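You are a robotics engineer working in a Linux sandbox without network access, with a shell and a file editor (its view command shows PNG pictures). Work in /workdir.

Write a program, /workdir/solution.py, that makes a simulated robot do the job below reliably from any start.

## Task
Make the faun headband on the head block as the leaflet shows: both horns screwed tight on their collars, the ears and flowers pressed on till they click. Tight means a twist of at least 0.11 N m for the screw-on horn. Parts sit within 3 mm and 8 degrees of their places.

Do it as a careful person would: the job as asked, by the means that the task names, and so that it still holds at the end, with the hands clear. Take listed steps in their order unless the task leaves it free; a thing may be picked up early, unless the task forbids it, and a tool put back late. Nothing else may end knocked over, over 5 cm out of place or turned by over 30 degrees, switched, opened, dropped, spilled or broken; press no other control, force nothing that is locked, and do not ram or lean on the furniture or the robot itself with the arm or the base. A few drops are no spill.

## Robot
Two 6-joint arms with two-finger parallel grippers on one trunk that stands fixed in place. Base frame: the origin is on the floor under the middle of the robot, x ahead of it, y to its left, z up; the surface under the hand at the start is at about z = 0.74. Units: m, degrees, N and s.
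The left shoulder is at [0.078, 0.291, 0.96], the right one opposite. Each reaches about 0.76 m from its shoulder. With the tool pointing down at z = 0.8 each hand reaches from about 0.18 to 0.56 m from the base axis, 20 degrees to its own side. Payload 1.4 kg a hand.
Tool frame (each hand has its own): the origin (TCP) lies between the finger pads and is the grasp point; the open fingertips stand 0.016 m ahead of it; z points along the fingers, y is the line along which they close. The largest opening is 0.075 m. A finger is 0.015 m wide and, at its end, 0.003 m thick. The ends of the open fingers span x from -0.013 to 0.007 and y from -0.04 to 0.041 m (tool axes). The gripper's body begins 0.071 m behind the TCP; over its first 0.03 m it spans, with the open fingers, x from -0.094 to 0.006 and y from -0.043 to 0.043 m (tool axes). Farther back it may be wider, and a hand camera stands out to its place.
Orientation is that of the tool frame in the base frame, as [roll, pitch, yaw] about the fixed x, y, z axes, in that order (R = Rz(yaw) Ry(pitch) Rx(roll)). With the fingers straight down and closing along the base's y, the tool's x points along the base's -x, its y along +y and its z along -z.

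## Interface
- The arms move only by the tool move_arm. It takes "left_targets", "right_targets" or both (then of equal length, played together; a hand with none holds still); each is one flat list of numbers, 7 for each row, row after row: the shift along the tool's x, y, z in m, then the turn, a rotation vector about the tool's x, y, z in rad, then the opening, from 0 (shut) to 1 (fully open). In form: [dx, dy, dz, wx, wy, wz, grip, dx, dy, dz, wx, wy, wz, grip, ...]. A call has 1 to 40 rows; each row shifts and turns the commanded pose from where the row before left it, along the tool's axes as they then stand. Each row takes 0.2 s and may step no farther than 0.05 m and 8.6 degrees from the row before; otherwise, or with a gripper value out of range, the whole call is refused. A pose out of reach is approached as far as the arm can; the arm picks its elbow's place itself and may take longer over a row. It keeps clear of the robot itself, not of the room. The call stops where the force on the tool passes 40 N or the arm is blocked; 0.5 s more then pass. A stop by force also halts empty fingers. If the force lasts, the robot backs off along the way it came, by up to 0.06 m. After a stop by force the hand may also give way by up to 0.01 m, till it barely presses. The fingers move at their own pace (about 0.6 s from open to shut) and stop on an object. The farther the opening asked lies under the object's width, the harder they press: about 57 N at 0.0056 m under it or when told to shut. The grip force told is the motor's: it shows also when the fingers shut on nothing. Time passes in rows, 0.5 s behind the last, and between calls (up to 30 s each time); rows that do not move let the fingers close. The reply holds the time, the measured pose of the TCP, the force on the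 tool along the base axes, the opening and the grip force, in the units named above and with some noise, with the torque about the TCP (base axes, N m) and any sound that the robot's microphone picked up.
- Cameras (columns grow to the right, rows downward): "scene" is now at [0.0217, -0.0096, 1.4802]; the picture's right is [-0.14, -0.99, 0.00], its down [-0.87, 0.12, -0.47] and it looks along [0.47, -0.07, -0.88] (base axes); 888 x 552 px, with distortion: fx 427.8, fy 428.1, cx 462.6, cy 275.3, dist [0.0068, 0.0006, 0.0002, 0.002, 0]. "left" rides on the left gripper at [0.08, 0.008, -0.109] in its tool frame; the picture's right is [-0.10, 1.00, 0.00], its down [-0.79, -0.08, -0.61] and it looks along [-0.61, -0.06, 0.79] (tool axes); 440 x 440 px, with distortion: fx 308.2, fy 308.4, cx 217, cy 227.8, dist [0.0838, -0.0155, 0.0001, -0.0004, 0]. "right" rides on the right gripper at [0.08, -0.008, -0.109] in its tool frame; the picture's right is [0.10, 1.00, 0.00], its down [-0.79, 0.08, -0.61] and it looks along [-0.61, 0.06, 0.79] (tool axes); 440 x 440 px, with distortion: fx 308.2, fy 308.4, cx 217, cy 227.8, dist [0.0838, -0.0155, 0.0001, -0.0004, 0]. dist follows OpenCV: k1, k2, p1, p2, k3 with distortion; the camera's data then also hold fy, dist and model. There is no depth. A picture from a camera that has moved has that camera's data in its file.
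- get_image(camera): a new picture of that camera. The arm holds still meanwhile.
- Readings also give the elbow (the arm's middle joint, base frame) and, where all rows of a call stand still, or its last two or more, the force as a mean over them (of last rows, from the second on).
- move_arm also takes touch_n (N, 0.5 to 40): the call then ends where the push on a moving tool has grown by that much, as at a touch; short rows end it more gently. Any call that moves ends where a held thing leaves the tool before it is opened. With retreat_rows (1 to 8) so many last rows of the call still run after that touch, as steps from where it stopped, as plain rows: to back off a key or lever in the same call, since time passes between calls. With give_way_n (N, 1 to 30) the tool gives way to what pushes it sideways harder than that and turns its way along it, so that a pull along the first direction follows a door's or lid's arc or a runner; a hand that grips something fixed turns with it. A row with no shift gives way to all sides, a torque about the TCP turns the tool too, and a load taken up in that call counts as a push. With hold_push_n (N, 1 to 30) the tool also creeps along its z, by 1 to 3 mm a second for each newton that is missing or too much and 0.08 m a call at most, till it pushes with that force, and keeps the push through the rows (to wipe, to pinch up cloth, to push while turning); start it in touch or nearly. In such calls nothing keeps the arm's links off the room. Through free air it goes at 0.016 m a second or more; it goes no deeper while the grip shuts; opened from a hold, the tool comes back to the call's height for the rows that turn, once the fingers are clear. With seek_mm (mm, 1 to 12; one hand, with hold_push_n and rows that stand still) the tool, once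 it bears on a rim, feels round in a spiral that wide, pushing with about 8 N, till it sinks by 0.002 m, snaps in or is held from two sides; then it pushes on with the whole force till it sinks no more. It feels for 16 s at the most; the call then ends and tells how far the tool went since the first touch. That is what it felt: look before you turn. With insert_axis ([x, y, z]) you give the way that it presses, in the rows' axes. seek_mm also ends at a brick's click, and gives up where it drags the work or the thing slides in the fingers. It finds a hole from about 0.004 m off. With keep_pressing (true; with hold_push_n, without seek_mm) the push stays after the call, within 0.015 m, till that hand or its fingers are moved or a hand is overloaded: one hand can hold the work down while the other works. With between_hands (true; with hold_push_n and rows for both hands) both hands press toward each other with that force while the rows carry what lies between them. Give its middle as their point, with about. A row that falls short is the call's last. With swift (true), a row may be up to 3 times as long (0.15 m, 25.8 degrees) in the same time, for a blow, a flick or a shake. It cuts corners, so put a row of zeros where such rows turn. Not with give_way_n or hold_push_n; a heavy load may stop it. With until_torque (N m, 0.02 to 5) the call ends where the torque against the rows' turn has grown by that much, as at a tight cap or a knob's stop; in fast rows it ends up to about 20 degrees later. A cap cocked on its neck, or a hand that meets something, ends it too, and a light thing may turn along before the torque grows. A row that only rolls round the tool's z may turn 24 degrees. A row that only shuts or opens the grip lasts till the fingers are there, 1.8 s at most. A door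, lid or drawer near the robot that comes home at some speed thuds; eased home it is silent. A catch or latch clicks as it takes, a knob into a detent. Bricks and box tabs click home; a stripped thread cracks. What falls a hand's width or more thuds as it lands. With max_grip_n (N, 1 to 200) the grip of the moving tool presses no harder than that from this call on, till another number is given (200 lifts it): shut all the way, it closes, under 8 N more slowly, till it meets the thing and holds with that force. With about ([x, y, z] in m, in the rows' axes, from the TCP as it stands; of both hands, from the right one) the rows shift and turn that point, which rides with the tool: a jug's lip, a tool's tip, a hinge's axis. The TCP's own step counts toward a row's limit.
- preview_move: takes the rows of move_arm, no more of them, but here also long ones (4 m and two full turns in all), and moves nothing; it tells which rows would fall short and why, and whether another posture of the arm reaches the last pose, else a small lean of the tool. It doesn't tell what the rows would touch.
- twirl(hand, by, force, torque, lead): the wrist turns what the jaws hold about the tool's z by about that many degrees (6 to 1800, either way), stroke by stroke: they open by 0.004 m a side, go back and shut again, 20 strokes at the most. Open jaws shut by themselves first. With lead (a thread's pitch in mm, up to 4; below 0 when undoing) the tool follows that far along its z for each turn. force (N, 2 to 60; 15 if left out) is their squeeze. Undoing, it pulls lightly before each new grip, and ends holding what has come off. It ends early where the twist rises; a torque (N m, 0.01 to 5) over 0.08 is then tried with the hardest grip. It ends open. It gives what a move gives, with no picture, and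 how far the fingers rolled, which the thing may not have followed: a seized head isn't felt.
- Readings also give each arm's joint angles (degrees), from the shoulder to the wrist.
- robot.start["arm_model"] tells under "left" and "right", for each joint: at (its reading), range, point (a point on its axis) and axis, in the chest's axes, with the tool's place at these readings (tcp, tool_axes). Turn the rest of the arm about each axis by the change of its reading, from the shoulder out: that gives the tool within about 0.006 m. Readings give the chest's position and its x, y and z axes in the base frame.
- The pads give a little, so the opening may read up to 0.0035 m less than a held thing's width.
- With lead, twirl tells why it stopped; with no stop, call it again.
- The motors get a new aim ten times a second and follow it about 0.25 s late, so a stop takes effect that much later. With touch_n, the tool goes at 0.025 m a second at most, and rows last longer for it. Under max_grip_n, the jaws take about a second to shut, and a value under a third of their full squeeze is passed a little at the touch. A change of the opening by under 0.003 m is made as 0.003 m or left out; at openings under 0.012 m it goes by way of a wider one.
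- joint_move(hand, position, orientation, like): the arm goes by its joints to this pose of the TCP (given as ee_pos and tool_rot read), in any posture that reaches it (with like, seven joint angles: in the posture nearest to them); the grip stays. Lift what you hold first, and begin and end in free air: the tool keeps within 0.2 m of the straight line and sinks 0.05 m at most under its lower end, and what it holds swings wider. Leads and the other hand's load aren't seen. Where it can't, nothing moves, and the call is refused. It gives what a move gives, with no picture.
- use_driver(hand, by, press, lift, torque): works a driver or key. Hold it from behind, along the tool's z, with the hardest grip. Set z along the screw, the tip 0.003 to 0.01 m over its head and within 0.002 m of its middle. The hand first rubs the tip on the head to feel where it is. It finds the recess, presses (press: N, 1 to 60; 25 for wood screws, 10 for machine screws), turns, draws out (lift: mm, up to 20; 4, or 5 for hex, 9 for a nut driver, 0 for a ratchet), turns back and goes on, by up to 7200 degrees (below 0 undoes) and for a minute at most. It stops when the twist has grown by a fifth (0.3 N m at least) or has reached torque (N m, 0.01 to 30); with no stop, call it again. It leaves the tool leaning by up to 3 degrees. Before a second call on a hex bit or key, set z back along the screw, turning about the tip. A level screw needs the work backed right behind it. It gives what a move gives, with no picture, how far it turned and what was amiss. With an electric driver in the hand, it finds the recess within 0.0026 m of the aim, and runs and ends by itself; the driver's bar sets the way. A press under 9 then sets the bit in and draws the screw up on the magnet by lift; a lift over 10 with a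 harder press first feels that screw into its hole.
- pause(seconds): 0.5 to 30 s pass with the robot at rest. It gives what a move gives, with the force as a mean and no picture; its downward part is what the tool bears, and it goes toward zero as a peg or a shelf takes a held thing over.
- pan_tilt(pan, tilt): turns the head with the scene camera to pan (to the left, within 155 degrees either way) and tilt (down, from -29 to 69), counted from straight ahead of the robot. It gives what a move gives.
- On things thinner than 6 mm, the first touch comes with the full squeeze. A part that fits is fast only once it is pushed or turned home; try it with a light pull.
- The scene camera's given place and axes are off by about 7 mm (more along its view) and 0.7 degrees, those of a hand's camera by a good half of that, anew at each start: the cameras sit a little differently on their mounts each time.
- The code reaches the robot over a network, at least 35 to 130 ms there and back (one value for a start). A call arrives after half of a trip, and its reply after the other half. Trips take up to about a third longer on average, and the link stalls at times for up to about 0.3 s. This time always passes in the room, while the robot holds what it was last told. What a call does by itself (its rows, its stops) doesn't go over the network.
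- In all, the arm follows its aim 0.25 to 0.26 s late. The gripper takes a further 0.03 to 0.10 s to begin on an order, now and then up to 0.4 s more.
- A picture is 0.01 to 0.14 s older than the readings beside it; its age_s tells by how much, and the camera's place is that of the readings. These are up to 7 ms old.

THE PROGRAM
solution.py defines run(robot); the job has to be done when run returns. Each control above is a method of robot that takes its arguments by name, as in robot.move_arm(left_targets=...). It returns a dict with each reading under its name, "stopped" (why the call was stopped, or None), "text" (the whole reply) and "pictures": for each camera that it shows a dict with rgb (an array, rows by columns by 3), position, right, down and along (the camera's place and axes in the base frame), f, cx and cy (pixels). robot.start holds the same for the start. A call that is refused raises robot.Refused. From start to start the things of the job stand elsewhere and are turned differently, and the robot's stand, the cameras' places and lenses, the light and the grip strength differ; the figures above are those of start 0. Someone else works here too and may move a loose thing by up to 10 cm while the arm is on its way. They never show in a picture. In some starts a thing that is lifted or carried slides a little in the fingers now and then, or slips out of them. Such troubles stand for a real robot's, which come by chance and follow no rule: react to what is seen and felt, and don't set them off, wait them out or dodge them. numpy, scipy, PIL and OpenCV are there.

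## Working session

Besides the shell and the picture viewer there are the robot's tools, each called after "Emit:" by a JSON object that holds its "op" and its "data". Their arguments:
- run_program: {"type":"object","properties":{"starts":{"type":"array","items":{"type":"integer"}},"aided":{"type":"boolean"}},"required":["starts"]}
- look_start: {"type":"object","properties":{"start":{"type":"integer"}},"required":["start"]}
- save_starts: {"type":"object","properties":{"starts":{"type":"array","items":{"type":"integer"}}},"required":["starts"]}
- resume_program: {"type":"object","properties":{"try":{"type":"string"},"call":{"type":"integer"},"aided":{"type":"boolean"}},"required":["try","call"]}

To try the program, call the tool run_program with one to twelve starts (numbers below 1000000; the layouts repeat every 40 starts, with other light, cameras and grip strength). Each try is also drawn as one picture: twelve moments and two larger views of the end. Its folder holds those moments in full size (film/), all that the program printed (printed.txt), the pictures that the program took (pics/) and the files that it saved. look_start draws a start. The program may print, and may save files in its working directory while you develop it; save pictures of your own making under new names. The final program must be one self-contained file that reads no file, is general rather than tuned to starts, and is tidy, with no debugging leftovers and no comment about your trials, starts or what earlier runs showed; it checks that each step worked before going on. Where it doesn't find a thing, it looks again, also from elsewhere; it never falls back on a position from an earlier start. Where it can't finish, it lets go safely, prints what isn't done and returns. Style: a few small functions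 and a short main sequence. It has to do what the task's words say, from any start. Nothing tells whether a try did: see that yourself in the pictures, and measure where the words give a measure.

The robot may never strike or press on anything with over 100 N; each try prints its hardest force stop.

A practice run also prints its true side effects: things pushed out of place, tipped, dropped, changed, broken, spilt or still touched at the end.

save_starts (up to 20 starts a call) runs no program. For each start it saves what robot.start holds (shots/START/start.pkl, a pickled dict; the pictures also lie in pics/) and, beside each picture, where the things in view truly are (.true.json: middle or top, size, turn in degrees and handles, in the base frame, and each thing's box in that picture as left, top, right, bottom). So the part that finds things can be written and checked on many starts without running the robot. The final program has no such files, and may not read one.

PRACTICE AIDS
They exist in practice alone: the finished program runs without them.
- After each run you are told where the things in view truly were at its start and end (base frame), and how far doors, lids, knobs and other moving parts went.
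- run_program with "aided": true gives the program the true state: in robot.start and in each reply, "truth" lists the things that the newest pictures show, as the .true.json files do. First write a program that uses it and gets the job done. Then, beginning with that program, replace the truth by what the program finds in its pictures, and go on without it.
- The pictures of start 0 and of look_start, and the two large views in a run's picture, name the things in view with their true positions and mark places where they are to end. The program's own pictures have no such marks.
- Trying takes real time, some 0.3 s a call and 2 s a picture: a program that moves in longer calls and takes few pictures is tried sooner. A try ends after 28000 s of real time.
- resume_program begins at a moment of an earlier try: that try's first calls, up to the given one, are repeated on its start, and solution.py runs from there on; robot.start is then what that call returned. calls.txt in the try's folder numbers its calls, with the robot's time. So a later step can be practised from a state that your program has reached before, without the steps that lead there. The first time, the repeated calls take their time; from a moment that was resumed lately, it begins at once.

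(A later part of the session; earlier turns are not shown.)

```bash
cd /workdir && cat src/01* src/02* src/03* src/04*
```

```text
"""Makes the faun headband on the head block. Lengths are in millimetres, forces in newtons.

Outlines of solid models are fitted to the pictures. One Kalman filter holds the poses of all things together
with the errors of arms and cameras, so each picture also calibrates the robot.
"""
import itertools
from collections import namedtuple
from contextlib import suppress
from functools import cached_property, lru_cache

import cv2
import numpy as np
from scipy.linalg import block_diag
from scipy.ndimage import gaussian_filter1d
from scipy.spatial import ConvexHull, cKDTree
from scipy.spatial.transform import Rotation

X, Y, Z = np.eye(3)


class Trouble(Exception):
    """A step did not go as planned."""


# ---------------------------------------------------------------- poses

def unit(v):
    v = np.asarray(v, float)
    return v / np.maximum(np.linalg.norm(v, axis=-1, keepdims=True), 1e-12)


def pose(axes=None, at=(0, 0, 0)):
    T = np.eye(4)
    if axes is not None:
        T[:3, :3] = axes
    T[:3, 3] = at
    return T


def shift(v):
    return pose(at=v)


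def turn(axis, degrees, about=(0, 0, 0)):
    R = cv2.Rodrigues(unit(axis) * np.radians(degrees))[0]
    return pose(R, about - R @ np.asarray(about, float))


def inverse(T):
    return np.linalg.inv(T)


def apply(T, points):
    """Points moved by one pose or by each of a stack of poses."""
    points = np.asarray(points, float)
    offset = T[..., None, :3, 3] if points.ndim > 1 else T[..., :3, 3]
    return points @ np.swapaxes(T[..., :3, :3], -1, -2) + offset


def from_twist(twist):
    return pose(cv2.Rodrigues(np.array(twist[:3], float))[0], twist[3:])


def to_twist(T):
    return np.r_[Rotation.from_matrix(T[:3, :3]).as_rotvec(), T[:3, 3]]


def adjoint(T):
    """Carries a small twist from the frame T into T's parent frame."""
    R = T[:3, :3]
    return np.block([[R, np.zeros((3, 3))], [np.cross(T[:3, 3], R.T).T, R]])


def angle(a, b):
    return np.degrees(np.arccos(np.clip(np.sum(unit(a) * unit(b), -1), -1, 1)))


def spread(degrees, mm):
    """The covariance of a twist with these standard deviations."""
    return np.diag(np.r_[np.radians(degrees) * np.ones(3), mm * np.ones(3)] ** 2)


# ---------------------------------------------------------------- solids

def box(low, high):
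    return np.array(list(itertools.product(*zip(low, high))), float)


def lathe(profile, at=(0, 0, 0), sides=20):
    """Points of a body of revolution about z, from (radius, height) pairs."""
    a = np.arange(sides) * 2 * np.pi / sides
    return np.vstack([np.c_[r * np.cos(a), r * np.sin(a), np.full(sides, z)] for r, z in profile]) + at


def rod(a, b, radius):
    along = np.subtract(b, a)
    side = unit(np.cross(along, Z + 1e-3 * Y))
    axes = np.c_[side, np.cross(unit(along), side), unit(along)]
    return apply(pose(axes, a), lathe([(radius, 0), (radius, np.linalg.norm(along))], sides=10))


class Shape:
    """A rigid thing made of convex pieces, each given as (colour, points)."""

    def __init__(self, pieces, step=2.5):
        self.pieces, self.step = pieces, step
        self.colours = np.array([colour for colour, _ in pieces])
        self.points = np.vstack([points for _, points in pieces])
        self.centre = (self.points.min(0) + self.points.max(0)) / 2
        self.radius = np.linalg.norm(self.points - self.centre, axis=1).max()
        self.centres = np.array([(p.min(0) + p.max(0)) / 2 for _, p in pieces])
        self.radii = np.array([np.linalg.norm(p - c, axis=1).max() for (_, p), c in zip(pieces, self.centres)])
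        self.planes, edges, first = [], [], 0
        for k, (_, points) in enumerate(pieces):
            hull = ConvexHull(points)
            self.planes.append(np.unique(hull.equations.round(4), axis=0))
            normals = hull.equations[:, :3]
            for face, corner in np.argwhere(hull.neighbors > np.arange(len(normals))[:, None]):
                other = hull.neighbors[face, corner]
                if normals[face] @ normals[other] < 0.99999:
                    a, b = np.delete(hull.simplices[face], corner)
                    n = int(np.ceil(np.linalg.norm(points[a] - points[b]) / step))
                    edges += [(k, first + a, first + b, (i + 0.5) / n, 1 / n, *normals[face], *normals[other])
                              for i in range(n)]
            first += len(points)
        edges = np.array(edges)
        self.piece, self.a, self.b = edges[:, :3].T.astype(int)
        self.share = edges[:, 3:4]
        run = self.points[self.b] - self.points[self.a]
        self.middle, self.run = self.points[self.a] + run * edges[:, 3:4], run * edges[:, 4:5]
        self.faces = edges[:, 5:].reshape(-1, 2, 3)

    @cached_property
    def skin(self):
        """Points spread all over the surface."""
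        found = [self.points]
        for _, points in self.pieces:
            for corners in points[ConvexHull(points).simplices]:
                n = int(np.linalg.norm(corners - np.roll(corners, 1, 0), axis=1).max() / self.step) + 1
                i, j = np.triu_indices(n + 1)
                found.append(np.c_[i, j - i, n - j] @ corners / n)
        found = np.vstack(found)
        return found[np.unique(np.round(found / self.step * 1.3), axis=0, return_index=True)[1]]

    def rim(self, eye):
        """Which bits of edge lie on a piece's outline as seen from the eye."""
        facing = np.einsum('nij,nj->ni', self.faces, eye - self.middle)
        return np.flatnonzero(facing[:, 0] * facing[:, 1] < 0)

    def hit(self, eye, rays):
        """How far along each ray the shape is first met, and which piece that is."""
        depth, piece = np.full(len(rays), np.inf), np.full(len(rays), -1)
        to = self.centres - eye
        along = np.maximum(unit(rays) @ to.T, 0)
        near = (to ** 2).sum(1) - along ** 2 < self.radii ** 2
        for k in np.flatnonzero(near.any(0)):
            i, planes = np.flatnonzero(near[:, k]), self.planes[k]
            slope = rays[i] @ planes[:, :3].T + 1e-12
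            t = -(planes[:, :3] @ eye + planes[:, 3]) / slope
            enter, leave = np.where(slope < 0, t, 0).max(1), np.where(slope > 0, t, np.inf).min(1)
            met = (0 < enter) & (enter < leave) & (enter < depth[i])
            depth[i[met]], piece[i[met]] = enter[met], k
        return depth, piece


# ---------------------------------------------------------------- kinematics

SHOULDER_OUT, UPPER_ARM, FOREARM, FOREARM_BEND, WRIST = 20.0, 264.0, 252.24, np.radians(13.76), 74.1
TOOL = np.array([44.0, 0, 166.2])
LIMITS = np.radians([(-120, 120), (-60, 118), (27, 170), (-88, 88), (-88, 88), (-118, 118)])


def spin(axis, radians):
    """Rotation matrices about base axis 0, 1 or 2."""
    i, j = (axis + 1) % 3, (axis + 2) % 3
    R = np.zeros(np.shape(radians) + (3, 3))
    R[..., axis, axis] = 1
    R[..., i, i] = R[..., j, j] = np.cos(radians)
    R[..., j, i], R[..., i, j] = np.sin(radians), -np.sin(radians)
    return R


def chain(base, q):
    """The tool's pose and a point and the axis of each joint, for one or many postures."""
    q = np.moveaxis(np.asarray(q, float), -1, 0)
    swing = spin(2, q[0])
    pitched = swing @ spin(1, q[1] + q[2] + q[3])
    R = pitched @ spin(0, q[4]) @ spin(2, q[5])
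    shoulder = base + SHOULDER_OUT * swing[..., 0]
    elbow = shoulder + UPPER_ARM * (swing @ spin(1, q[1]))[..., 2]
    wrist = elbow + FOREARM * (swing @ spin(1, q[1] + q[2] - FOREARM_BEND))[..., 2]
    hub = wrist + WRIST * pitched[..., 2]
    T = np.zeros(R.shape[:-2] + (4, 4))
    T[..., :3, :3], T[..., :3, 3], T[..., 3, 3] = R, hub + R @ TOOL, 1
    points = np.stack([base + 0 * hub, shoulder, elbow, wrist, hub, hub], -2)
    axes = np.stack([swing[..., 2], *[swing[..., 1]] * 3, pitched[..., 0], R[..., 2]], -2)
    return T, points, axes


def posture(base, T):
    """The joint angles for one or many tool poses."""
    R = T[..., :3, :3]
    x, y, z = np.moveaxis(T[..., :3, 3] - R @ TOOL - base, -1, 0)
    swing = np.arctan2(y, x)
    M = spin(2, -swing) @ R
    pitch = np.arctan2(M[..., 0, 2], M[..., 2, 2]) % (2 * np.pi)
    out, up = np.hypot(x, y) - SHOULDER_OUT - WRIST * np.sin(pitch), z - WRIST * np.cos(pitch)
    bend = np.arccos(np.clip((out ** 2 + up ** 2 - UPPER_ARM ** 2 - FOREARM ** 2) / (2 * UPPER_ARM * FOREARM), -1, 1))
    lift = np.arctan2(out, up) - np.arctan2(FOREARM * np.sin(bend), UPPER_ARM + FOREARM * np.cos(bend))
    elbow = bend + FOREARM_BEND
    return np.stack([swing, lift, elbow, pitch - lift - elbow, -np.arcsin(np.clip(M[..., 1, 2], -1, 1)),
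                     np.arctan2(M[..., 1, 0], M[..., 1, 1])], -1)


def jacobian(base, q, at):
    """Turn and shift of the point `at`, in base axes, for each joint's radian."""
    _, points, axes = chain(base, q)
    return np.vstack([axes.T, np.cross(axes, at - points).T])


def load(base, q):
    """The share of a typical full load that the arm's weight puts on each joint."""
    T, points, axes = chain(base, q)
    ends = np.concatenate([points[..., 2:, :], apply(T, (-30, 0, -80))[..., None, :]], -2)
    masses = np.array([1.25, 0.75, 0.3, 0.3, 0.7]) * (np.arange(5) >= np.arange(6)[:, None] - 1)
    lever = masses @ ends - masses.sum(1)[:, None] * points
    return (np.cross(Z, lever) * axes).sum(-1) / (1, 700, 600, 100, 40, 10)


# ---------------------------------------------------------------- what the things look like

# Mean and scatter of log brightness, log red/green and log green/blue. 'none' only hides what lies behind it.
COLOURS = {
    'board': ((5.00, 0.17, 0.33), (0.35, 0.05, 0.10)),
    'peg': ((4.55, 0.33, 0.50), (0.35, 0.10, 0.15)),
    'head': ((4.70, 0.33, 0.55), (0.40, 0.06, 0.14)),
    'dark': ((3.90, 0.00, 0.00), (0.45, 0.06, 0.08)),
    'hand': ((3.70, 0.03, 0.03), (0.50, 0.10, 0.14)),
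    'steel': ((4.80, 0.02, 0.02), (0.50, 0.07, 0.08)),
    'brown': ((3.90, 0.35, 0.15), (0.45, 0.10, 0.10)),
    'green': ((4.10, -0.25, 0.55), (0.50, 0.12, 0.20)),
    'moss': ((4.50, -0.25, 0.55), (0.50, 0.12, 0.20)),
    'root': ((3.90, 0.35, 0.30), (0.45, 0.10, 0.20)),
    'horn': ((4.40, 0.27, 0.70), (0.40, 0.07, 0.25)),
    'ear': ((4.70, 0.38, 0.35), (0.35, 0.07, 0.10)),
    'yellow': ((4.40, 0.25, 1.30), (0.50, 0.10, 0.40)),
    'white': ((5.10, 0.00, 0.03), (0.30, 0.04, 0.06)),
    'red': ((3.30, 1.40, 0.00), (0.60, 0.40, 0.20)),
    'pink': ((4.10, 0.70, -0.25), (0.50, 0.20, 0.12)),
}
NUMBER = {colour: k + 1 for k, colour in enumerate(COLOURS)}
BOARD_HALF, BOARD_THICK = np.array([135.0, 420.0]), 9.0
REST, COLLAR_THICK, THREAD, EAR_TOP = 39.4, 9.7, 7.0, 22.1 * Z
STUD, EAR_PEG, CROWN = np.array([0, 41.1, 113.4]), np.array([0, 86.0, 65.3]), np.array([0, 0, 117.7])
VINE = np.array([(-47.1, 0, 111.6), (-44.1, 34.1, 105.6), (-35.1, 66.1, 88.6)])
MIRROR = np.array([1, -1, 1])


def both_sides(pieces):
    return pieces + [(colour, points * MIRROR) for colour, points in pieces]


def post(at, radius, height):
    return lathe([(radius, 0), (radius, height - 1), (radius - 0.8, height)], at, sides=10)


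def head_shape():
    dome = [(np.cos(a), 85.3 + 65.2 * np.sin(a) ** 1.04) for a in np.radians(np.linspace(0, 87, 12))]
    cheek = np.array([(x, y, z) for x, z in ((12, 38.4), (21.5, 38.4), (17.7, 65), (22, 65)) for y in (60, 78)])
    rest = [('dark', cheek), ('dark', cheek * (-1, 1, 1)), ('dark', box((-21.5, 62, 32), (21.5, 78.7, 38.4)))]
    return Shape([('head', lathe([(1, 30.5), *dome], sides=40) * (76, 66, 1)), ('dark', lathe([(40, 12), (40, 31)])),
                  ('dark', lathe([(81.7, 0), (81.7, 11), (78.5, 12.7)], sides=48)), *both_sides(rest)], 4)


def pegs_shape():
    side = [post((-85.4, 335, 0), 4.3, 9), box((-97, 377.5, 0), (-74, 381.7, 17.5)),
            *[post((-90, y, 0), 2, 4) for y in (140, 200, 260)]]
    pegs = [*side, *[points * MIRROR for points in side],
            *[box((x - 4.3, y - 11.5, 0), (x + 4.3, y + 11.5, 18.5)) for x in (57, 93) for y in (187.3, 323.3)],
            *[post((75, y, 0), 2.7, 7) for y in (-160, -245)], *[post((-20, y, 0), 3, 5) for y in (-150, -220)]]
    return Shape([('peg', points) for points in pegs], 3)


def band_shape():
    bow = [(70 * np.cos(a), 45.3 + 69.6 * np.sin(a), np.cos(a), np.sin(a)) for a in np.radians(range(0, 91, 10))]
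    cuts = [[(x, y - d * ny, z - d * nz) for x in (-13, 13) for d in (0, 3.3)] for y, z, ny, nz in [(70, 0, 1, 0), *bow]]
    boss = lathe([(11.4, 0), (11.4, -14.3)], sides=24)
    boss[24:, 2] -= 0.8 * boss[24:, 1]
    twig = [*(VINE - 9.9 * Z), (-23.9, 72.1, 67.9), (-11.5, 71.2, 58.2)]
    leaf = np.array([(0, -2.7, 0), (0, 2.7, 0), (13.6, -3, 0), (13.6, 3, 0), (17.6, 0, 0), (13.6, 0, 2), (13.6, 0, -2)])
    side = [('brown', np.vstack(pair)) for pair in zip(cuts, cuts[1:])]
    side += [('brown', boss + STUD), ('steel', post(STUD, 3, 18.8)),
             ('brown', box((-8.8, 66, 60.3), (8.8, 95, 65.3))), ('steel', post(EAR_PEG, 3.3, 11))]
    side += [('green', rod(a, b, 2.5)) for a, b in zip(twig, twig[1:])]
    side += [('green', apply(turn(Z, 180 - yaw), leaf) + VINE[k] - 7 * Z)
             for k, yaw in ((0, 38), (1, -18), (1, 58), (2, 2), (2, 78))]
    knots = [*VINE, *(VINE[1:] * MIRROR)]
    return Shape([*both_sides(side), ('green', lathe([(5.1, -4), (5.1, 0)], CROWN)),
                  *[('green', lathe([(5.5, -10), (5.5, 0)], at)) for at in knots],
                  *[('steel', post(at, 1.5, 8.2)) for at in [*knots, CROWN]]])


def horn_shape():
    middle = np.c_[(0, 0, 1, 3.5, 7.3, 12.7, 19.6, 26.8), np.zeros(8), np.linspace(0, 74, 8)]
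    along = [Z, *unit(np.gradient(middle, axis=0))[1:]]
    rings = [apply(pose(np.c_[np.cross(Y, z), Y, z], at), lathe([(r, 0)]))
             for at, z, r in zip(middle, along, (17.1, 16.3, 14.9, 13, 10.6, 7.6, 4.5, 1.1))]
    return Shape([('root' if k < 2 else 'horn', np.vstack(rings[k:k + 2])) for k in range(7)])


def ear_shape(side):
    widths = (3.4, 8.2, 13.2, 16.8, 18.5, 17.6, 14.6, 10.2, 5.8, 1)
    leaf = lathe(zip(widths, (0, 4, 10, 18, 27, 36, 45, 54, 61, 67.1)), sides=16) * (0.3, 1, 1)
    return Shape([('ear', lathe([(8.5, 0), (8.5, 18), (5, 22.1)])),
                  ('ear', apply(LEAF, leaf) * (1, side, 1))])


def flower_shape(colour, bloom):
    return Shape([('green', lathe([(6.2, 0), (6.9, bloom[0][1])])), (colour, lathe(bloom))])


# Along a finger: tool z, its far edge in tool x, and its inner and outer face.
FINGER = np.array([(-74, -92, 1.2, 26), (-58, -92, 1.2, 25), (-44, -57.4, 0.9, 19.5), (-29, -37.8, 0.6, 13.3),
                   (-14, -27.5, 0.3, 7.1), (12.6, -4.9, -0.3, 2.45)])


@lru_cache(maxsize=40)
def hand_shape(opening):
    cuts = [[(x, y + opening / 2, z) for x in (far, 7.1) for y in faces] for z, far, *faces in FINGER]
    finger = [('hand' if k else 'none', np.vstack(cuts[k:k + 2])) for k in range(5)]
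    return Shape([*both_sides(finger), ('none', box((-94, -45, -92), (9, 45, -58))),
                  ('none', lathe([(32, -200), (32, -92)], (-44, 0, 0))), ('none', box((64, -24, -136), (104, 24, -112)))], 4)


LEAF = shift((1.1, 6.6, 16.2)) @ turn(X, -62.3)
ROSE, DAISY = [(8.6, 11.3), (12.2, 14.6), (13.5, 21), (8.2, 23.9)], [(8.3, 12), (11.8, 14), (12.4, 20.8), (5.9, 22.8)]
HEAD, PEGS, BAND, HORN = head_shape(), pegs_shape(), band_shape(), horn_shape()
BOARD = Shape([*PEGS.pieces, *[('board', box((x, y, -BOARD_THICK), (x + 134.5, y + 140, 0)))
                               for x in (-134.5, 0) for y in range(-420, 420, 140)]], 5)
COLLAR = Shape([('moss', lathe([(18.1, 0), (20.1, 2.8), (19.6, 6.5), (14, COLLAR_THICK)], sides=32))])
LINKS = [Shape([('none', lathe([(45, -35), (45, length + 35)], sides=10))], 15) for length in (UPPER_ARM, FOREARM, WRIST)]
```

```bash
cd /workdir && cat src/05* src/06* src/07*
```

```text
# ---------------------------------------------------------------- what is known, and how well

class Belief:
    """One covariance over the errors of all frames."""

    def __init__(self):
        self.cov, self.frames = np.zeros((0, 0)), []

    def add(self, frame, doubt):
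        self.frames.append(frame)
        self.cov = block_diag(self.cov, doubt)
        return slice(len(self.cov) - len(doubt), len(self.cov))

    def states(self):
        return [frame.state for frame in self.frames]

    def correct(self, states, step):
        for frame, state in zip(self.frames, states):
            frame.correct(state, step[frame.span])

    def gain(self, slope, weight):
        shared = self.cov @ slope.T
        return shared @ np.linalg.inv(np.eye(len(slope)) + weight @ slope @ shared)

    def narrow(self, slope, weight):
        self.cov = self.cov - self.gain(slope, weight) @ weight @ (slope @ self.cov)
        self.cov = (self.cov + self.cov.T) / 2

    def measure(self, slope, miss, sigma):
        """Takes in one number that is known by other means than a picture."""
        weight = np.eye(1) / sigma ** 2
        self.correct(self.states(), self.gain(slope[None], weight) @ weight @ [miss])
        self.narrow(slope[None], weight)

    def restate(self, span, slope, doubt=0):
        """Replaces some errors by a mix of the present ones, plus new doubt."""
        self.cov[span] = slope @ self.cov
        self.cov[:, span] = self.cov @ slope.T
        self.cov[span, span] += doubt


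class Frame:
    """An uncertain pose that rides on a parent frame."""

    def __init__(self, belief, parent, state, doubt, shape=None):
        self.belief, self.parent, self.state, self.shape = belief, parent, state, shape
        self.span = belief.add(self, doubt)

    @property
    def pose(self):
        return self.parent.pose @ self.state if self.parent else self.state

    @property
    def centre(self):
        return apply(self.pose, self.shape.centre)

    def correct(self, state, step):
        self.state = state @ from_twist(step)

    def slope(self):
        """The twist of this frame for each error in the belief."""
        own = np.eye(6, len(self.belief.cov), self.span.start)
        return own + adjoint(inverse(self.state)) @ self.parent.slope() if self.parent else own

    def slope_from(self, other):
        return self.slope() - adjoint(inverse(self.pose) @ other.pose) @ other.slope()

    def ride_on(self, parent):
        self.belief.restate(self.span, self.slope_from(parent))
        self.parent, self.state = parent, inverse(parent.pose) @ self.pose

    def loosen(self, degrees, mm, about=None):
        """Allows for a move along the parent's axes, turning about the middle or a given point of this frame."""
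        carry = adjoint(pose(self.state[:3, :3].T, self.shape.centre if about is None else about))
        self.belief.cov[self.span, self.span] += carry @ spread(degrees, mm) @ carry.T

    def put(self, parent, T, degrees, mm):
        """Forgets what was known of this frame and starts anew from a pose in the base frame."""
        self.parent, self.state = parent, inverse(parent.pose) @ T if parent else T
        self.belief.restate(self.span, np.zeros((6, len(self.belief.cov))))
        self.loosen(degrees, mm)


class Camera(Frame):
    def __init__(self, belief, parent, state, doubt, name):
        super().__init__(belief, parent, state, doubt)
        self.name, self.tint = name, np.zeros(3, np.float32)


# ---------------------------------------------------------------- seeing

def sample(image, at):
    flat = np.clip(at, -9, 9999).reshape(len(at), -1, 2).astype(np.float32)
    return cv2.remap(image, flat, None, cv2.INTER_LINEAR).reshape(at.shape[:-1] + image.shape[2:])


def likeness(tones, colour):
    mean, scatter = np.float32(COLOURS[colour])
    return 1 / (1 + (((tones - mean) / scatter) ** 2).sum(-1) ** 2 / 50)


def camera_pose(picture):
    axes = Rotation.from_matrix(np.c_[picture['right'], picture['down'], picture['along']]).as_matrix()
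    return pose(axes, 1000 * np.asarray(picture['position']))


class View:
    """One picture, freed of lens distortion. It holds as long as its camera does not move."""

    def __init__(self, picture, camera):
        self.camera = camera
        self.f, self.c = np.array([picture['f'], picture.get('fy', picture['f'])]), np.array([picture['cx'], picture['cy']])
        self.size = np.array(picture['rgb'].shape[1::-1])
        K = np.r_[np.c_[np.diag(self.f), self.c], [Z]]
        at = cv2.initUndistortRectifyMap(K, np.array(picture.get('dist', np.zeros(5))), None, K, self.size, cv2.CV_32FC2)[0]
        self.rgb = cv2.remap(np.float32(picture['rgb']), at, None, cv2.INTER_CUBIC, borderMode=cv2.BORDER_REPLICATE).clip(0, 255)
        self.valid = np.float32(((at > 3) & (at < self.size - 4)).all(-1))
        r, g, b = cv2.split(np.log(cv2.GaussianBlur(self.rgb, (0, 0), 0.8) + 8))
        self.tones = cv2.merge([(r + g + b) / 3, r - g, g - b])

    @property
    def eye(self):
        return self.camera.pose[:3, 3]

    def project(self, points):
        """Pixel and depth of points."""
        seen = apply(inverse(self.camera.pose), points)
        return seen[..., :2] / np.maximum(seen[..., 2:], 1) * self.f + self.c, seen[..., 2]

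    def rays(self, pixels):
        flat = (pixels - self.c) / self.f
        return np.insert(flat, 2, 1, axis=-1) @ self.camera.pose[:3, :3].T

    def at_height(self, pixels, z):
        rays = self.rays(pixels)
        return self.eye + rays * (z - self.eye[2]) / np.minimum(rays[..., 2:], -1e-3)

    def like(self, colour):
        return likeness(self.tones - self.camera.tint, colour)

    def paint(self, solids, corner=(0, 0), size=None, scale=1.0):
        """A picture of colour numbers for (shape, pose) pairs; 0 is empty, 255 is 'none'."""
        image, patches = np.zeros((self.size if size is None else size)[::-1], np.uint8), []
        for shape, T in solids:
            pixels, depth = self.project(apply(T, shape.points))
            pixels, first = np.int32((((pixels - corner + 0.5) * scale - 0.5) * 8).clip(-1e5, 1e5)), 0
            for colour, points in shape.pieces:
                span, first = slice(first, first + len(points)), first + len(points)
                if depth[span].min() > 5:
                    patches.append((depth[span].mean() + 1000 * (colour == 'board'), NUMBER.get(colour, 255), pixels[span]))
        for _, number, pixels in sorted(patches, key=lambda patch: -patch[0]):
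            cv2.fillConvexPoly(image, cv2.convexHull(pixels), number, shift=3)
        return image

    def balance(self, solids):
        """Takes the camera's brightness and colour cast from the board."""
        board = self.tones[(self.paint(solids) == NUMBER['board']) & (self.valid > 0)]
        board = board[likeness((board - self.camera.tint + COLOURS['board'][0]) / 2, 'board') > 0.5]
        if len(board) > 3000:
            self.camera.tint = np.float32(np.median(board, axis=0) - COLOURS['board'][0])

    def search(self, shape, poses, reach, hidden):
        """Slides each pose across the picture by up to `reach` pixels: the best match, its pose and its slide."""
        pixels = self.project(apply(np.array(poses), shape.points))[0].reshape(-1, 2).clip(-20, self.size + 20)
        extent = np.ptp(pixels, axis=0).max()
        scale = min(1.0, max(60 / (extent + 1), 0.35))
        corner, slack = pixels.min(0) - 5 / scale, int(reach * scale) + 1
        size = np.int32(np.ptp(pixels, axis=0) * scale) + 11
        grid = corner + (np.dstack(np.meshgrid(*map(np.arange, size + 2 * slack))) - slack + 0.5) / scale - 0.5
        tones, shown = sample(self.tones, grid) - self.camera.tint, sample(self.valid * ~hidden, grid)
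        maps = {colour: (likeness(tones, colour) - 0.4) * shown for colour in set(shape.colours) - {'none'}}
        best = -1, poses[0], np.zeros(2)
        for T in poses:
            image = self.paint([(shape, T)], corner, size, scale)
            around = cv2.dilate(image, np.ones((9, 9))) * (cv2.dilate(image, np.ones((3, 3))) == 0)
            inside, outside = np.count_nonzero(image % 255) + 1, np.count_nonzero(around % 255) + 1
            match = sum(cv2.matchTemplate(found, np.float32((image == NUMBER[colour]) / inside - (around == NUMBER[colour]) / outside),
                                          cv2.TM_CCORR) for colour, found in maps.items())
            _, score, _, at = cv2.minMaxLoc(match)
            if score > best[0]:
                best = score, T, (np.array(at) - slack) / scale
        return best

    def outline(self, shape, T, others):
        """The bits of edge that should show against another colour: point, pixel, outward normal, length, colour."""
        bits = shape.rim(apply(inverse(T), self.eye))
        points = apply(T, shape.middle[bits])
        pixels, depth = self.project(points)
        keep = (depth > 20) & (sample(self.valid, pixels) > 0.9)
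        bits, points, pixels, depth = bits[keep], points[keep], pixels[keep], depth[keep]
        run = self.project(points + shape.run[bits] @ T[:3, :3].T)[0] - pixels
        inward = self.project(points + unit(apply(T, shape.centres[shape.piece[bits]]) - points))[0] - pixels
        normals = unit(run)[:, ::-1] * (1, -1)
        normals *= -np.sign((normals * inward).sum(1, keepdims=True))
        eye, rays = self.eye, self.rays(np.vstack([pixels - 1.2 * normals, pixels + 0.8 * normals, pixels + 2.5 * normals]))
        nearest, met = np.full(len(rays), np.inf), np.full(len(rays), '', 'U8')
        for solid, place in [(shape, T), *others]:
            far, piece = solid.hit(apply(inverse(place), eye), rays @ place[:3, :3])
            closer = far < nearest
            nearest[closer], met[closer] = far[closer], solid.colours[piece[closer]]
        own, met = shape.colours[shape.piece[bits]], met.reshape(3, -1)
        alike = (met == own) | (np.isin(met, HORN.colours) & (shape is HORN))
        keep = (own != 'none') & alike[0] & ~alike[1:].any(0) & (nearest.reshape(3, -1)[2] > depth - 5)
        return shape.middle[bits[keep]], pixels[keep], normals[keep], np.linalg.norm(run[keep], axis=1).clip(0, 6), own[keep]

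    def edges(self, pixels, normals, colours, reach):
        """The offset of the likeliest edge along each normal, and how good it is."""
        steps = np.arange(-int(2 * reach) - 6, int(2 * reach) + 7) / 2
        at = pixels[:, None] + steps[:, None] * normals[:, None]
        change = 2 * np.linalg.norm(gaussian_filter1d(sample(self.rgb, at), 1.4, axis=1, order=1), axis=2)
        tones, like = sample(self.tones, at) - self.camera.tint, np.zeros(change.shape)
        for colour in set(colours):
            like[colours == colour] = likeness(tones[colours == colour], colour)
        here, before, after, steps = change[:, 6:-6], change[:, 5:-7], change[:, 7:-5], steps[6:-6]
        good = ((here >= before) & (here > after) & (here > 3)) * here / (here + 10) * sample(self.valid, at[:, 6:-6])
        good = good * (0.05 + like[:, 2:-10]) * (1.2 - like[:, 11:-1]) * np.exp(-0.85 * (steps / reach) ** 2)
        best = np.arange(len(good)), good.argmax(1)
        fine = (before - after)[best] / np.minimum((before + after - 2 * here)[best], -1e-6) / 4
        return np.where(good[best] > 0, steps[best[1]] + fine, 0), good[best]

    def pull(self, thing, others, start, sigmas):
        """Pulls a thing's outline onto the picture, looking for it within so many standard deviations."""
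        belief, reach = thing.belief, None
        step = np.zeros(len(belief.cov))
        while reach is None or reach > 1.5:
            points, pixels, normals, lengths, colours = self.outline(thing.shape, thing.pose, others)
            if lengths.sum() < 25:
                return None
            relative, slope = inverse(self.camera.pose) @ thing.pose, thing.slope_from(self.camera)
            seen, doubt = apply(relative, points), slope @ belief.cov @ slope.T
            pull = np.c_[normals * self.f, -(normals * self.f * seen[:, :2]).sum(1) / seen[:, 2]] / seen[:, 2:] @ relative[:3, :3]
            rows = np.c_[np.cross(points, pull), pull]
            if reach is None:
                reach = min(sigmas * (1 + np.sqrt(((rows @ doubt) * rows).sum(1).mean())), 16 if sigmas < 4 else 90)
            if reach > 16:
                offsets = normals @ self.search(thing.shape, [thing.pose], reach, self.covered(others, thing))[2]
                trust, reach = lengths / lengths.sum(), 12
            else:
                offsets, good = self.edges(pixels, normals, colours, max(reach, 2.5))
                trust = good * lengths / (1 + (4 * offsets / max(reach, 2.5)) ** 2) / max(reach, 2.5)
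                share = lengths @ ((good > 0.1) & (abs(offsets) < 1.2)) / lengths.sum()
                reach *= 0.75
            weight, drive, flaw = rows.T @ (rows * trust[:, None]), rows.T @ (trust * offsets), self.flaw(points, relative)
            damping = np.linalg.inv(np.eye(6) + weight @ flaw)
            weight = damping @ weight
            step = belief.gain(slope, weight) @ (damping @ drive + weight @ slope @ step)
            belief.correct(start, step)
        surprise = (slope @ step) @ np.linalg.solve(doubt + flaw, slope @ step)
        return share - 0.04 * max(np.sqrt(surprise) - 3, 0), step, slope, weight

    def fit(self, thing, others, least=0.5):
        """Keeps the best fit if that share of the outline is met. Returns the share, or None if the thing is out of sight."""
        belief, start, best = thing.belief, thing.belief.states(), None
        for sigmas in (3, 7, 1.6):
            result = self.pull(thing, others, start, sigmas)
            belief.correct(start, np.zeros(len(belief.cov)))
            if result and (not best or result[0] > best[0] + 0.04):
                best = result
            if not best or best[0] > 0.75:
                break
        if best and best[0] >= least:
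            belief.correct(start, best[1])
            belief.narrow(*best[2:])
        return best and best[0]

    def flaw(self, points, relative):
        """The doubt that stays in any fit, since models and edges are slightly off."""
        middle = points.mean(0)
        ray = apply(relative, middle) @ relative[:3, :3]
        far, size = np.linalg.norm(ray), np.linalg.norm(points.std(0))
        blur = np.hypot(0.12, 0.2 * far / self.f[0])
        doubt = spread(np.degrees(blur / size), blur) + block_diag(np.zeros((3, 3)), np.outer(ray, ray) * (1.5 * blur / size) ** 2)
        return adjoint(shift(middle)) @ doubt @ adjoint(shift(middle)).T

    def covered(self, others, thing):
        """The pixels taken by other solids, as far as they may lie in front of the thing."""
        far = np.linalg.norm(thing.centre - self.eye)
        nearer = [(shape, T) for shape, T in others if shape is not BOARD and np.linalg.norm(apply(T, shape.centre) - self.eye) < far]
        return self.paint(nearer) > 0


# ---------------------------------------------------------------- one arm

FULL_OPENING, PAD = 75.0, np.array([0.5, 0, 7.0])
STIFFNESS = 1000 * np.array([68, 68, 68, 9, 9, 9.0])
# How far a joint lags its command: friction, friction under load, sag under load, constant.
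LAG = np.radians([(0.42, 0.33, 0.3, 0.52, 0.55, 0.62), (0, 0.62, 0.62, 0.3, 0.3, 0), [0] * 6, [0] * 6]).T
# How far a joint may be off its reading: constant, two waves, flex under load, two kinds of play, local rest.
SKEW = np.radians(np.outer([2.2, 1.5, 1.5, 0.6, 0.2, 0.1, 0.13], np.ones(6)))
USUAL = np.radians([0, 35, 90, 30, 0, 0])
JOINT_SETS = np.array(list(itertools.product((0, 1), repeat=6)))


class Arm(Frame):
    """An arm as a frame at its tool. Joint angles are true ones; only `read` and `aim` are the motors'."""

    def __init__(self, robot, belief, side):
        self.robot, self.name, self.sign = robot, side, 1 if side == 'left' else -1
        joints = robot.start['arm_model'][side]['point']
        self.base = 1000 * (np.r_[joints[0][:2], joints[1][2]] + robot.start['chest position'])
        super().__init__(belief, None, np.zeros(SKEW.shape), np.diag(SKEW.ravel() ** 2))
        self.other, self.heading, self.grip, self.heard = None, np.zeros(6), 1.0, ''
        self.lag_weight, self.lag_sum = np.tile(np.eye(4), (6, 1, 1)), LAG.copy()
        self.read = self.angles(robot.start)
        self.take_readings(robot.start)
        self.aim, self.aim_known = chain(self.base, self.read)[0], False
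        self.camera = Camera(belief, self, inverse(self.aim) @ camera_pose(robot.start['pictures'][side]), spread(0.3, 3), side)

    def angles(self, reply):
        """The joint readings, refined by the finer reading of the tool's position."""
        flip = -self.sign
        q = np.radians(np.delete(reply[self.name + '_joint angles'], 2) - (0, 0, 0, 0, 90, 0)) * (flip, 1, 1, 1, flip, flip)
        at = chain(self.base, q)[0][:3, 3]
        J = jacobian(self.base, q, at)[3:]
        return q + J.T @ np.linalg.solve(J @ J.T + 150 ** 2 * np.eye(3), 1000 * np.array(reply[self.name + '_ee_pos']) - at)

    def take_readings(self, reply):
        before, self.read = self.read, self.angles(reply)
        travel = np.degrees(self.read - before)
        self.heading = np.clip(self.heading + travel * 8, -1, 1)
        self.opening = 1000 * max(reply[self.name + '_width'], 0)
        self.twist = reply[self.name + '_wrist_torque'][2]
        self.shape = hand_shape(round(self.opening * 4) / 4)
        kept = np.ones(SKEW.shape)
        kept[-1] = np.exp(-np.linalg.norm(travel) / 25)
        self.state = self.state * kept
        slope = np.eye(kept.size, len(self.belief.cov), self.span.start) * kept.reshape(-1, 1)
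        self.belief.restate(self.span, slope, np.diag((SKEW ** 2 * (1 - kept ** 2)).ravel()))
        self.terms = self.skew_terms(self.read, self.heading)
        self.correct(self.state, np.zeros(SKEW.size))

    def skew_terms(self, read, heading):
        loads, away = load(self.base, read), read - USUAL
        borne = np.tanh(loads / 0.1)
        return np.array([np.ones(6), np.sin(away), np.cos(away) - 1, loads, borne, heading * (1 - abs(borne)), np.ones(6)])

    def correct(self, state, step):
        self.state = state + step.reshape(SKEW.shape)
        self.q = self.read + (self.state * self.terms).sum(0)
        self.tool, self.joints, _ = chain(self.base, self.q)

    @property
    def pose(self):
        return self.tool

    def slope(self):
        J = np.kron(np.eye(2), self.tool[:3, :3].T) @ jacobian(self.base, self.q, self.tool[:3, 3])
        slope = np.zeros((6, len(self.belief.cov)))
        slope[:, self.span] = (J[:, None] * self.terms).reshape(6, -1)
        return slope

    def links(self, q):
        across, joints = spin(2, q[0])[:, 1], chain(self.base, q)[1]
        return [(shape, pose(np.c_[np.cross(across, unit(b - a)), across, unit(b - a)], a))
                for shape, a, b in zip(LINKS, joints[1:], joints[2:])]

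    def solids(self, postures):
        return [solid for q in postures for solid in [(self.shape, chain(self.base, q)[0]), *self.links(q)]]

    def lag_terms(self, read, heading):
        loads = load(self.base, read)
        return np.array([heading, heading * abs(loads), loads, np.ones(6)]).T

    def command(self, q, heading=np.zeros(6), effort=0):
        """The aim that takes joints which move in these directions to q, and has them exert these torques there."""
        read = q
        for _ in range(3):
            read = q - (self.state * self.skew_terms(read, np.where(heading, heading, self.heading))).sum(0)
        lag = np.linalg.solve(self.lag_weight, self.lag_sum[..., None])[..., 0]
        return read + (lag * self.lag_terms(read, heading)).sum(1) + effort / STIFFNESS

    def effort(self, q, point, force):
        """The joint torques for a force at a point of the tool."""
        return jacobian(self.base, q, apply(chain(self.base, q)[0], point))[3:].T @ force

    def call(self, control, **arguments):
        reply = control(**arguments)
        self.heard += ' '.join(line for line in reply['text'].lower().splitlines() if 'sound' in line)
        for arm in (self, self.other):
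            arm.take_readings(reply)
        return reply

    def take_aim(self):
        """Makes the commanded pose known again, by commanding the present one."""
        self.aim = chain(self.base, self.read)[0]
        self.aim_known = False
        with suppress(self.robot.Refused):
            self.call(self.robot.joint_move, hand=self.name, position=(self.aim[:3, 3] / 1000).tolist(),
                      orientation=Rotation.from_matrix(self.aim[:3, :3]).as_euler('xyz', degrees=True).tolist())
            self.aim_known = True

    def send(self, aims, **options):
        rows = []
        for aim in aims:
            last = posture(self.base, self.aim)
            jump = to_twist(inverse(self.aim) @ chain(self.base, aim)[0])
            count = int(max(np.linalg.norm(jump[:3]) / 0.14, np.linalg.norm(jump[3:]) / 45)) + 1
            for T in chain(self.base, np.linspace(last, aim, count + 1)[1:])[0]:
                step, self.aim = to_twist(inverse(self.aim) @ T), T
                rows.append([*step[3:] / 1000, *step[:3], self.grip])
        for k in range(0, len(rows), 40):
            reply = self.call(self.robot.move_arm, **{self.name + '_targets': np.ravel(rows[k:k + 40]).tolist()}, **options)
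            if reply['stopped']:
                self.take_aim()
                raise Trouble(f"the {self.name} arm was stopped: {reply['stopped']}")
            if 'out of reach' in reply['text']:
                return self.take_aim()

    def follow(self, path, pace=1.0, force=np.zeros(3), **options):
        """Moves through these postures with soft start and stop, leading each joint by its friction."""
        path = np.vstack([self.q, path])
        tools = chain(self.base, path)[0]
        jumps = [to_twist(inverse(a) @ b) for a, b in zip(tools, tools[1:])]
        done = np.cumsum([0] + [max(np.linalg.norm(j[:3]) / 0.12, np.linalg.norm(j[3:]) / 35, 1e-6) / pace for j in jumps])
        speed = np.convolve(np.ones(int(done[-1]) + 1), np.ones(3))
        marks = np.r_[0, np.cumsum(speed)] * done[-1] / speed.sum()
        steps = np.array([np.interp(marks, done, joint) for joint in path.T]).T
        headings = np.tanh(np.degrees(np.diff(steps, axis=0)) / 0.03)
        aims = [self.command(q, heading, self.effort(q, PAD, force)) for q, heading in zip(steps[1:], headings)]
        self.send([*aims, aims[-1], self.command(path[-1])], **options)
        moved = (abs(headings[-1]) > 0.95) & (np.degrees(abs(path[-1] - path[0])) > 1.5) & (not force.any())
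        terms = self.lag_terms(self.read, headings[-1]) * moved[:, None]
        self.lag_weight += terms[:, :, None] * terms[:, None]
        self.lag_sum += terms * np.clip(aims[-1] - self.read, -0.035, 0.035)[:, None]

    def line(self, target, pace=0.3, **options):
        """Moves the tool straight to a pose."""
        way = to_twist(inverse(self.pose) @ target)
        path = posture(self.base, np.array([self.pose @ from_twist(way * share) for share in np.linspace(0.2, 1, 5)]))
        if self.slack(path).min() < -8:
            raise Trouble(f'the {self.name} arm cannot reach that far')
        self.follow(path, pace, **options)

    def slack(self, q):
        """Degrees left to the nearest joint limit; below zero the posture is out of reach."""
        read = q - self.state[0] - self.state[1] * np.sin(q - USUAL)
        return np.degrees(np.minimum(read - LIMITS[:, 0], LIMITS[:, 1] - read).min(-1))

    def settle(self, target, point=(0, 0, 0), mm=(0.6, 0.6, 1.2), degrees=1.2, tries=10):
        """Nudges as few joints as possible against their friction till a point of the tool is in its place."""
        scale, extra = 1 / np.sqrt(np.diag(spread(degrees, mm))), np.zeros((3, 6))
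        for _ in range(tries):
            at = apply(self.pose, point)
            miss = scale * np.r_[to_twist(target @ inverse(self.pose))[:3], apply(target, point) - at]
            if abs(miss).max() < 1:
                return True
            J = scale[:, None] * jacobian(self.base, self.q, at) * JOINT_SETS[:, None]
            moves = np.linalg.solve(J.mT @ J + 300 * np.eye(6), J.mT @ miss[:, None])
            left = (((J @ moves)[..., 0] - miss) ** 2).sum(1) + (J ** 2).sum((1, 2)) * np.radians(0.1) ** 2
            move, before = moves[1:][left[1:].argmin(), :, 0], self.q
            heading = np.sign(move).astype(int)
            push = self.command(before + move, heading) + heading * extra[heading, range(6)]
            self.send([push] * 3 + [self.command(before + move)])
            short = (move - (self.q - before)) * heading
            extra[heading, range(6)] += np.where(short > 0.7 * abs(move), np.radians(0.2), 0.3 * short)
        return False

    def push(self, point, force, rows=6):
        """Builds up a force at a point of the tool through the joints' springs, holds it and lets go again."""
        effort, q = self.effort(self.q, point, force), self.q
        self.send([self.command(q, effort=effort * share) for share in [*np.linspace(0, 1, rows + 1)[1:], 1]])
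        q = np.linspace(q, self.q - 0.12 * effort / STIFFNESS, 4)
        self.send([self.command(q[k], effort=effort * (3 - k) / 3) for k in (1, 2, 3)])

    def fingers(self, opening, force=40):
        before, self.grip = self.grip, float(np.clip(opening / FULL_OPENING, 0, 1))
        if self.grip != before:
            self.call(self.robot.move_arm, **{self.name + '_targets': [0.0] * 6 + [self.grip]}, max_grip_n=force)
```

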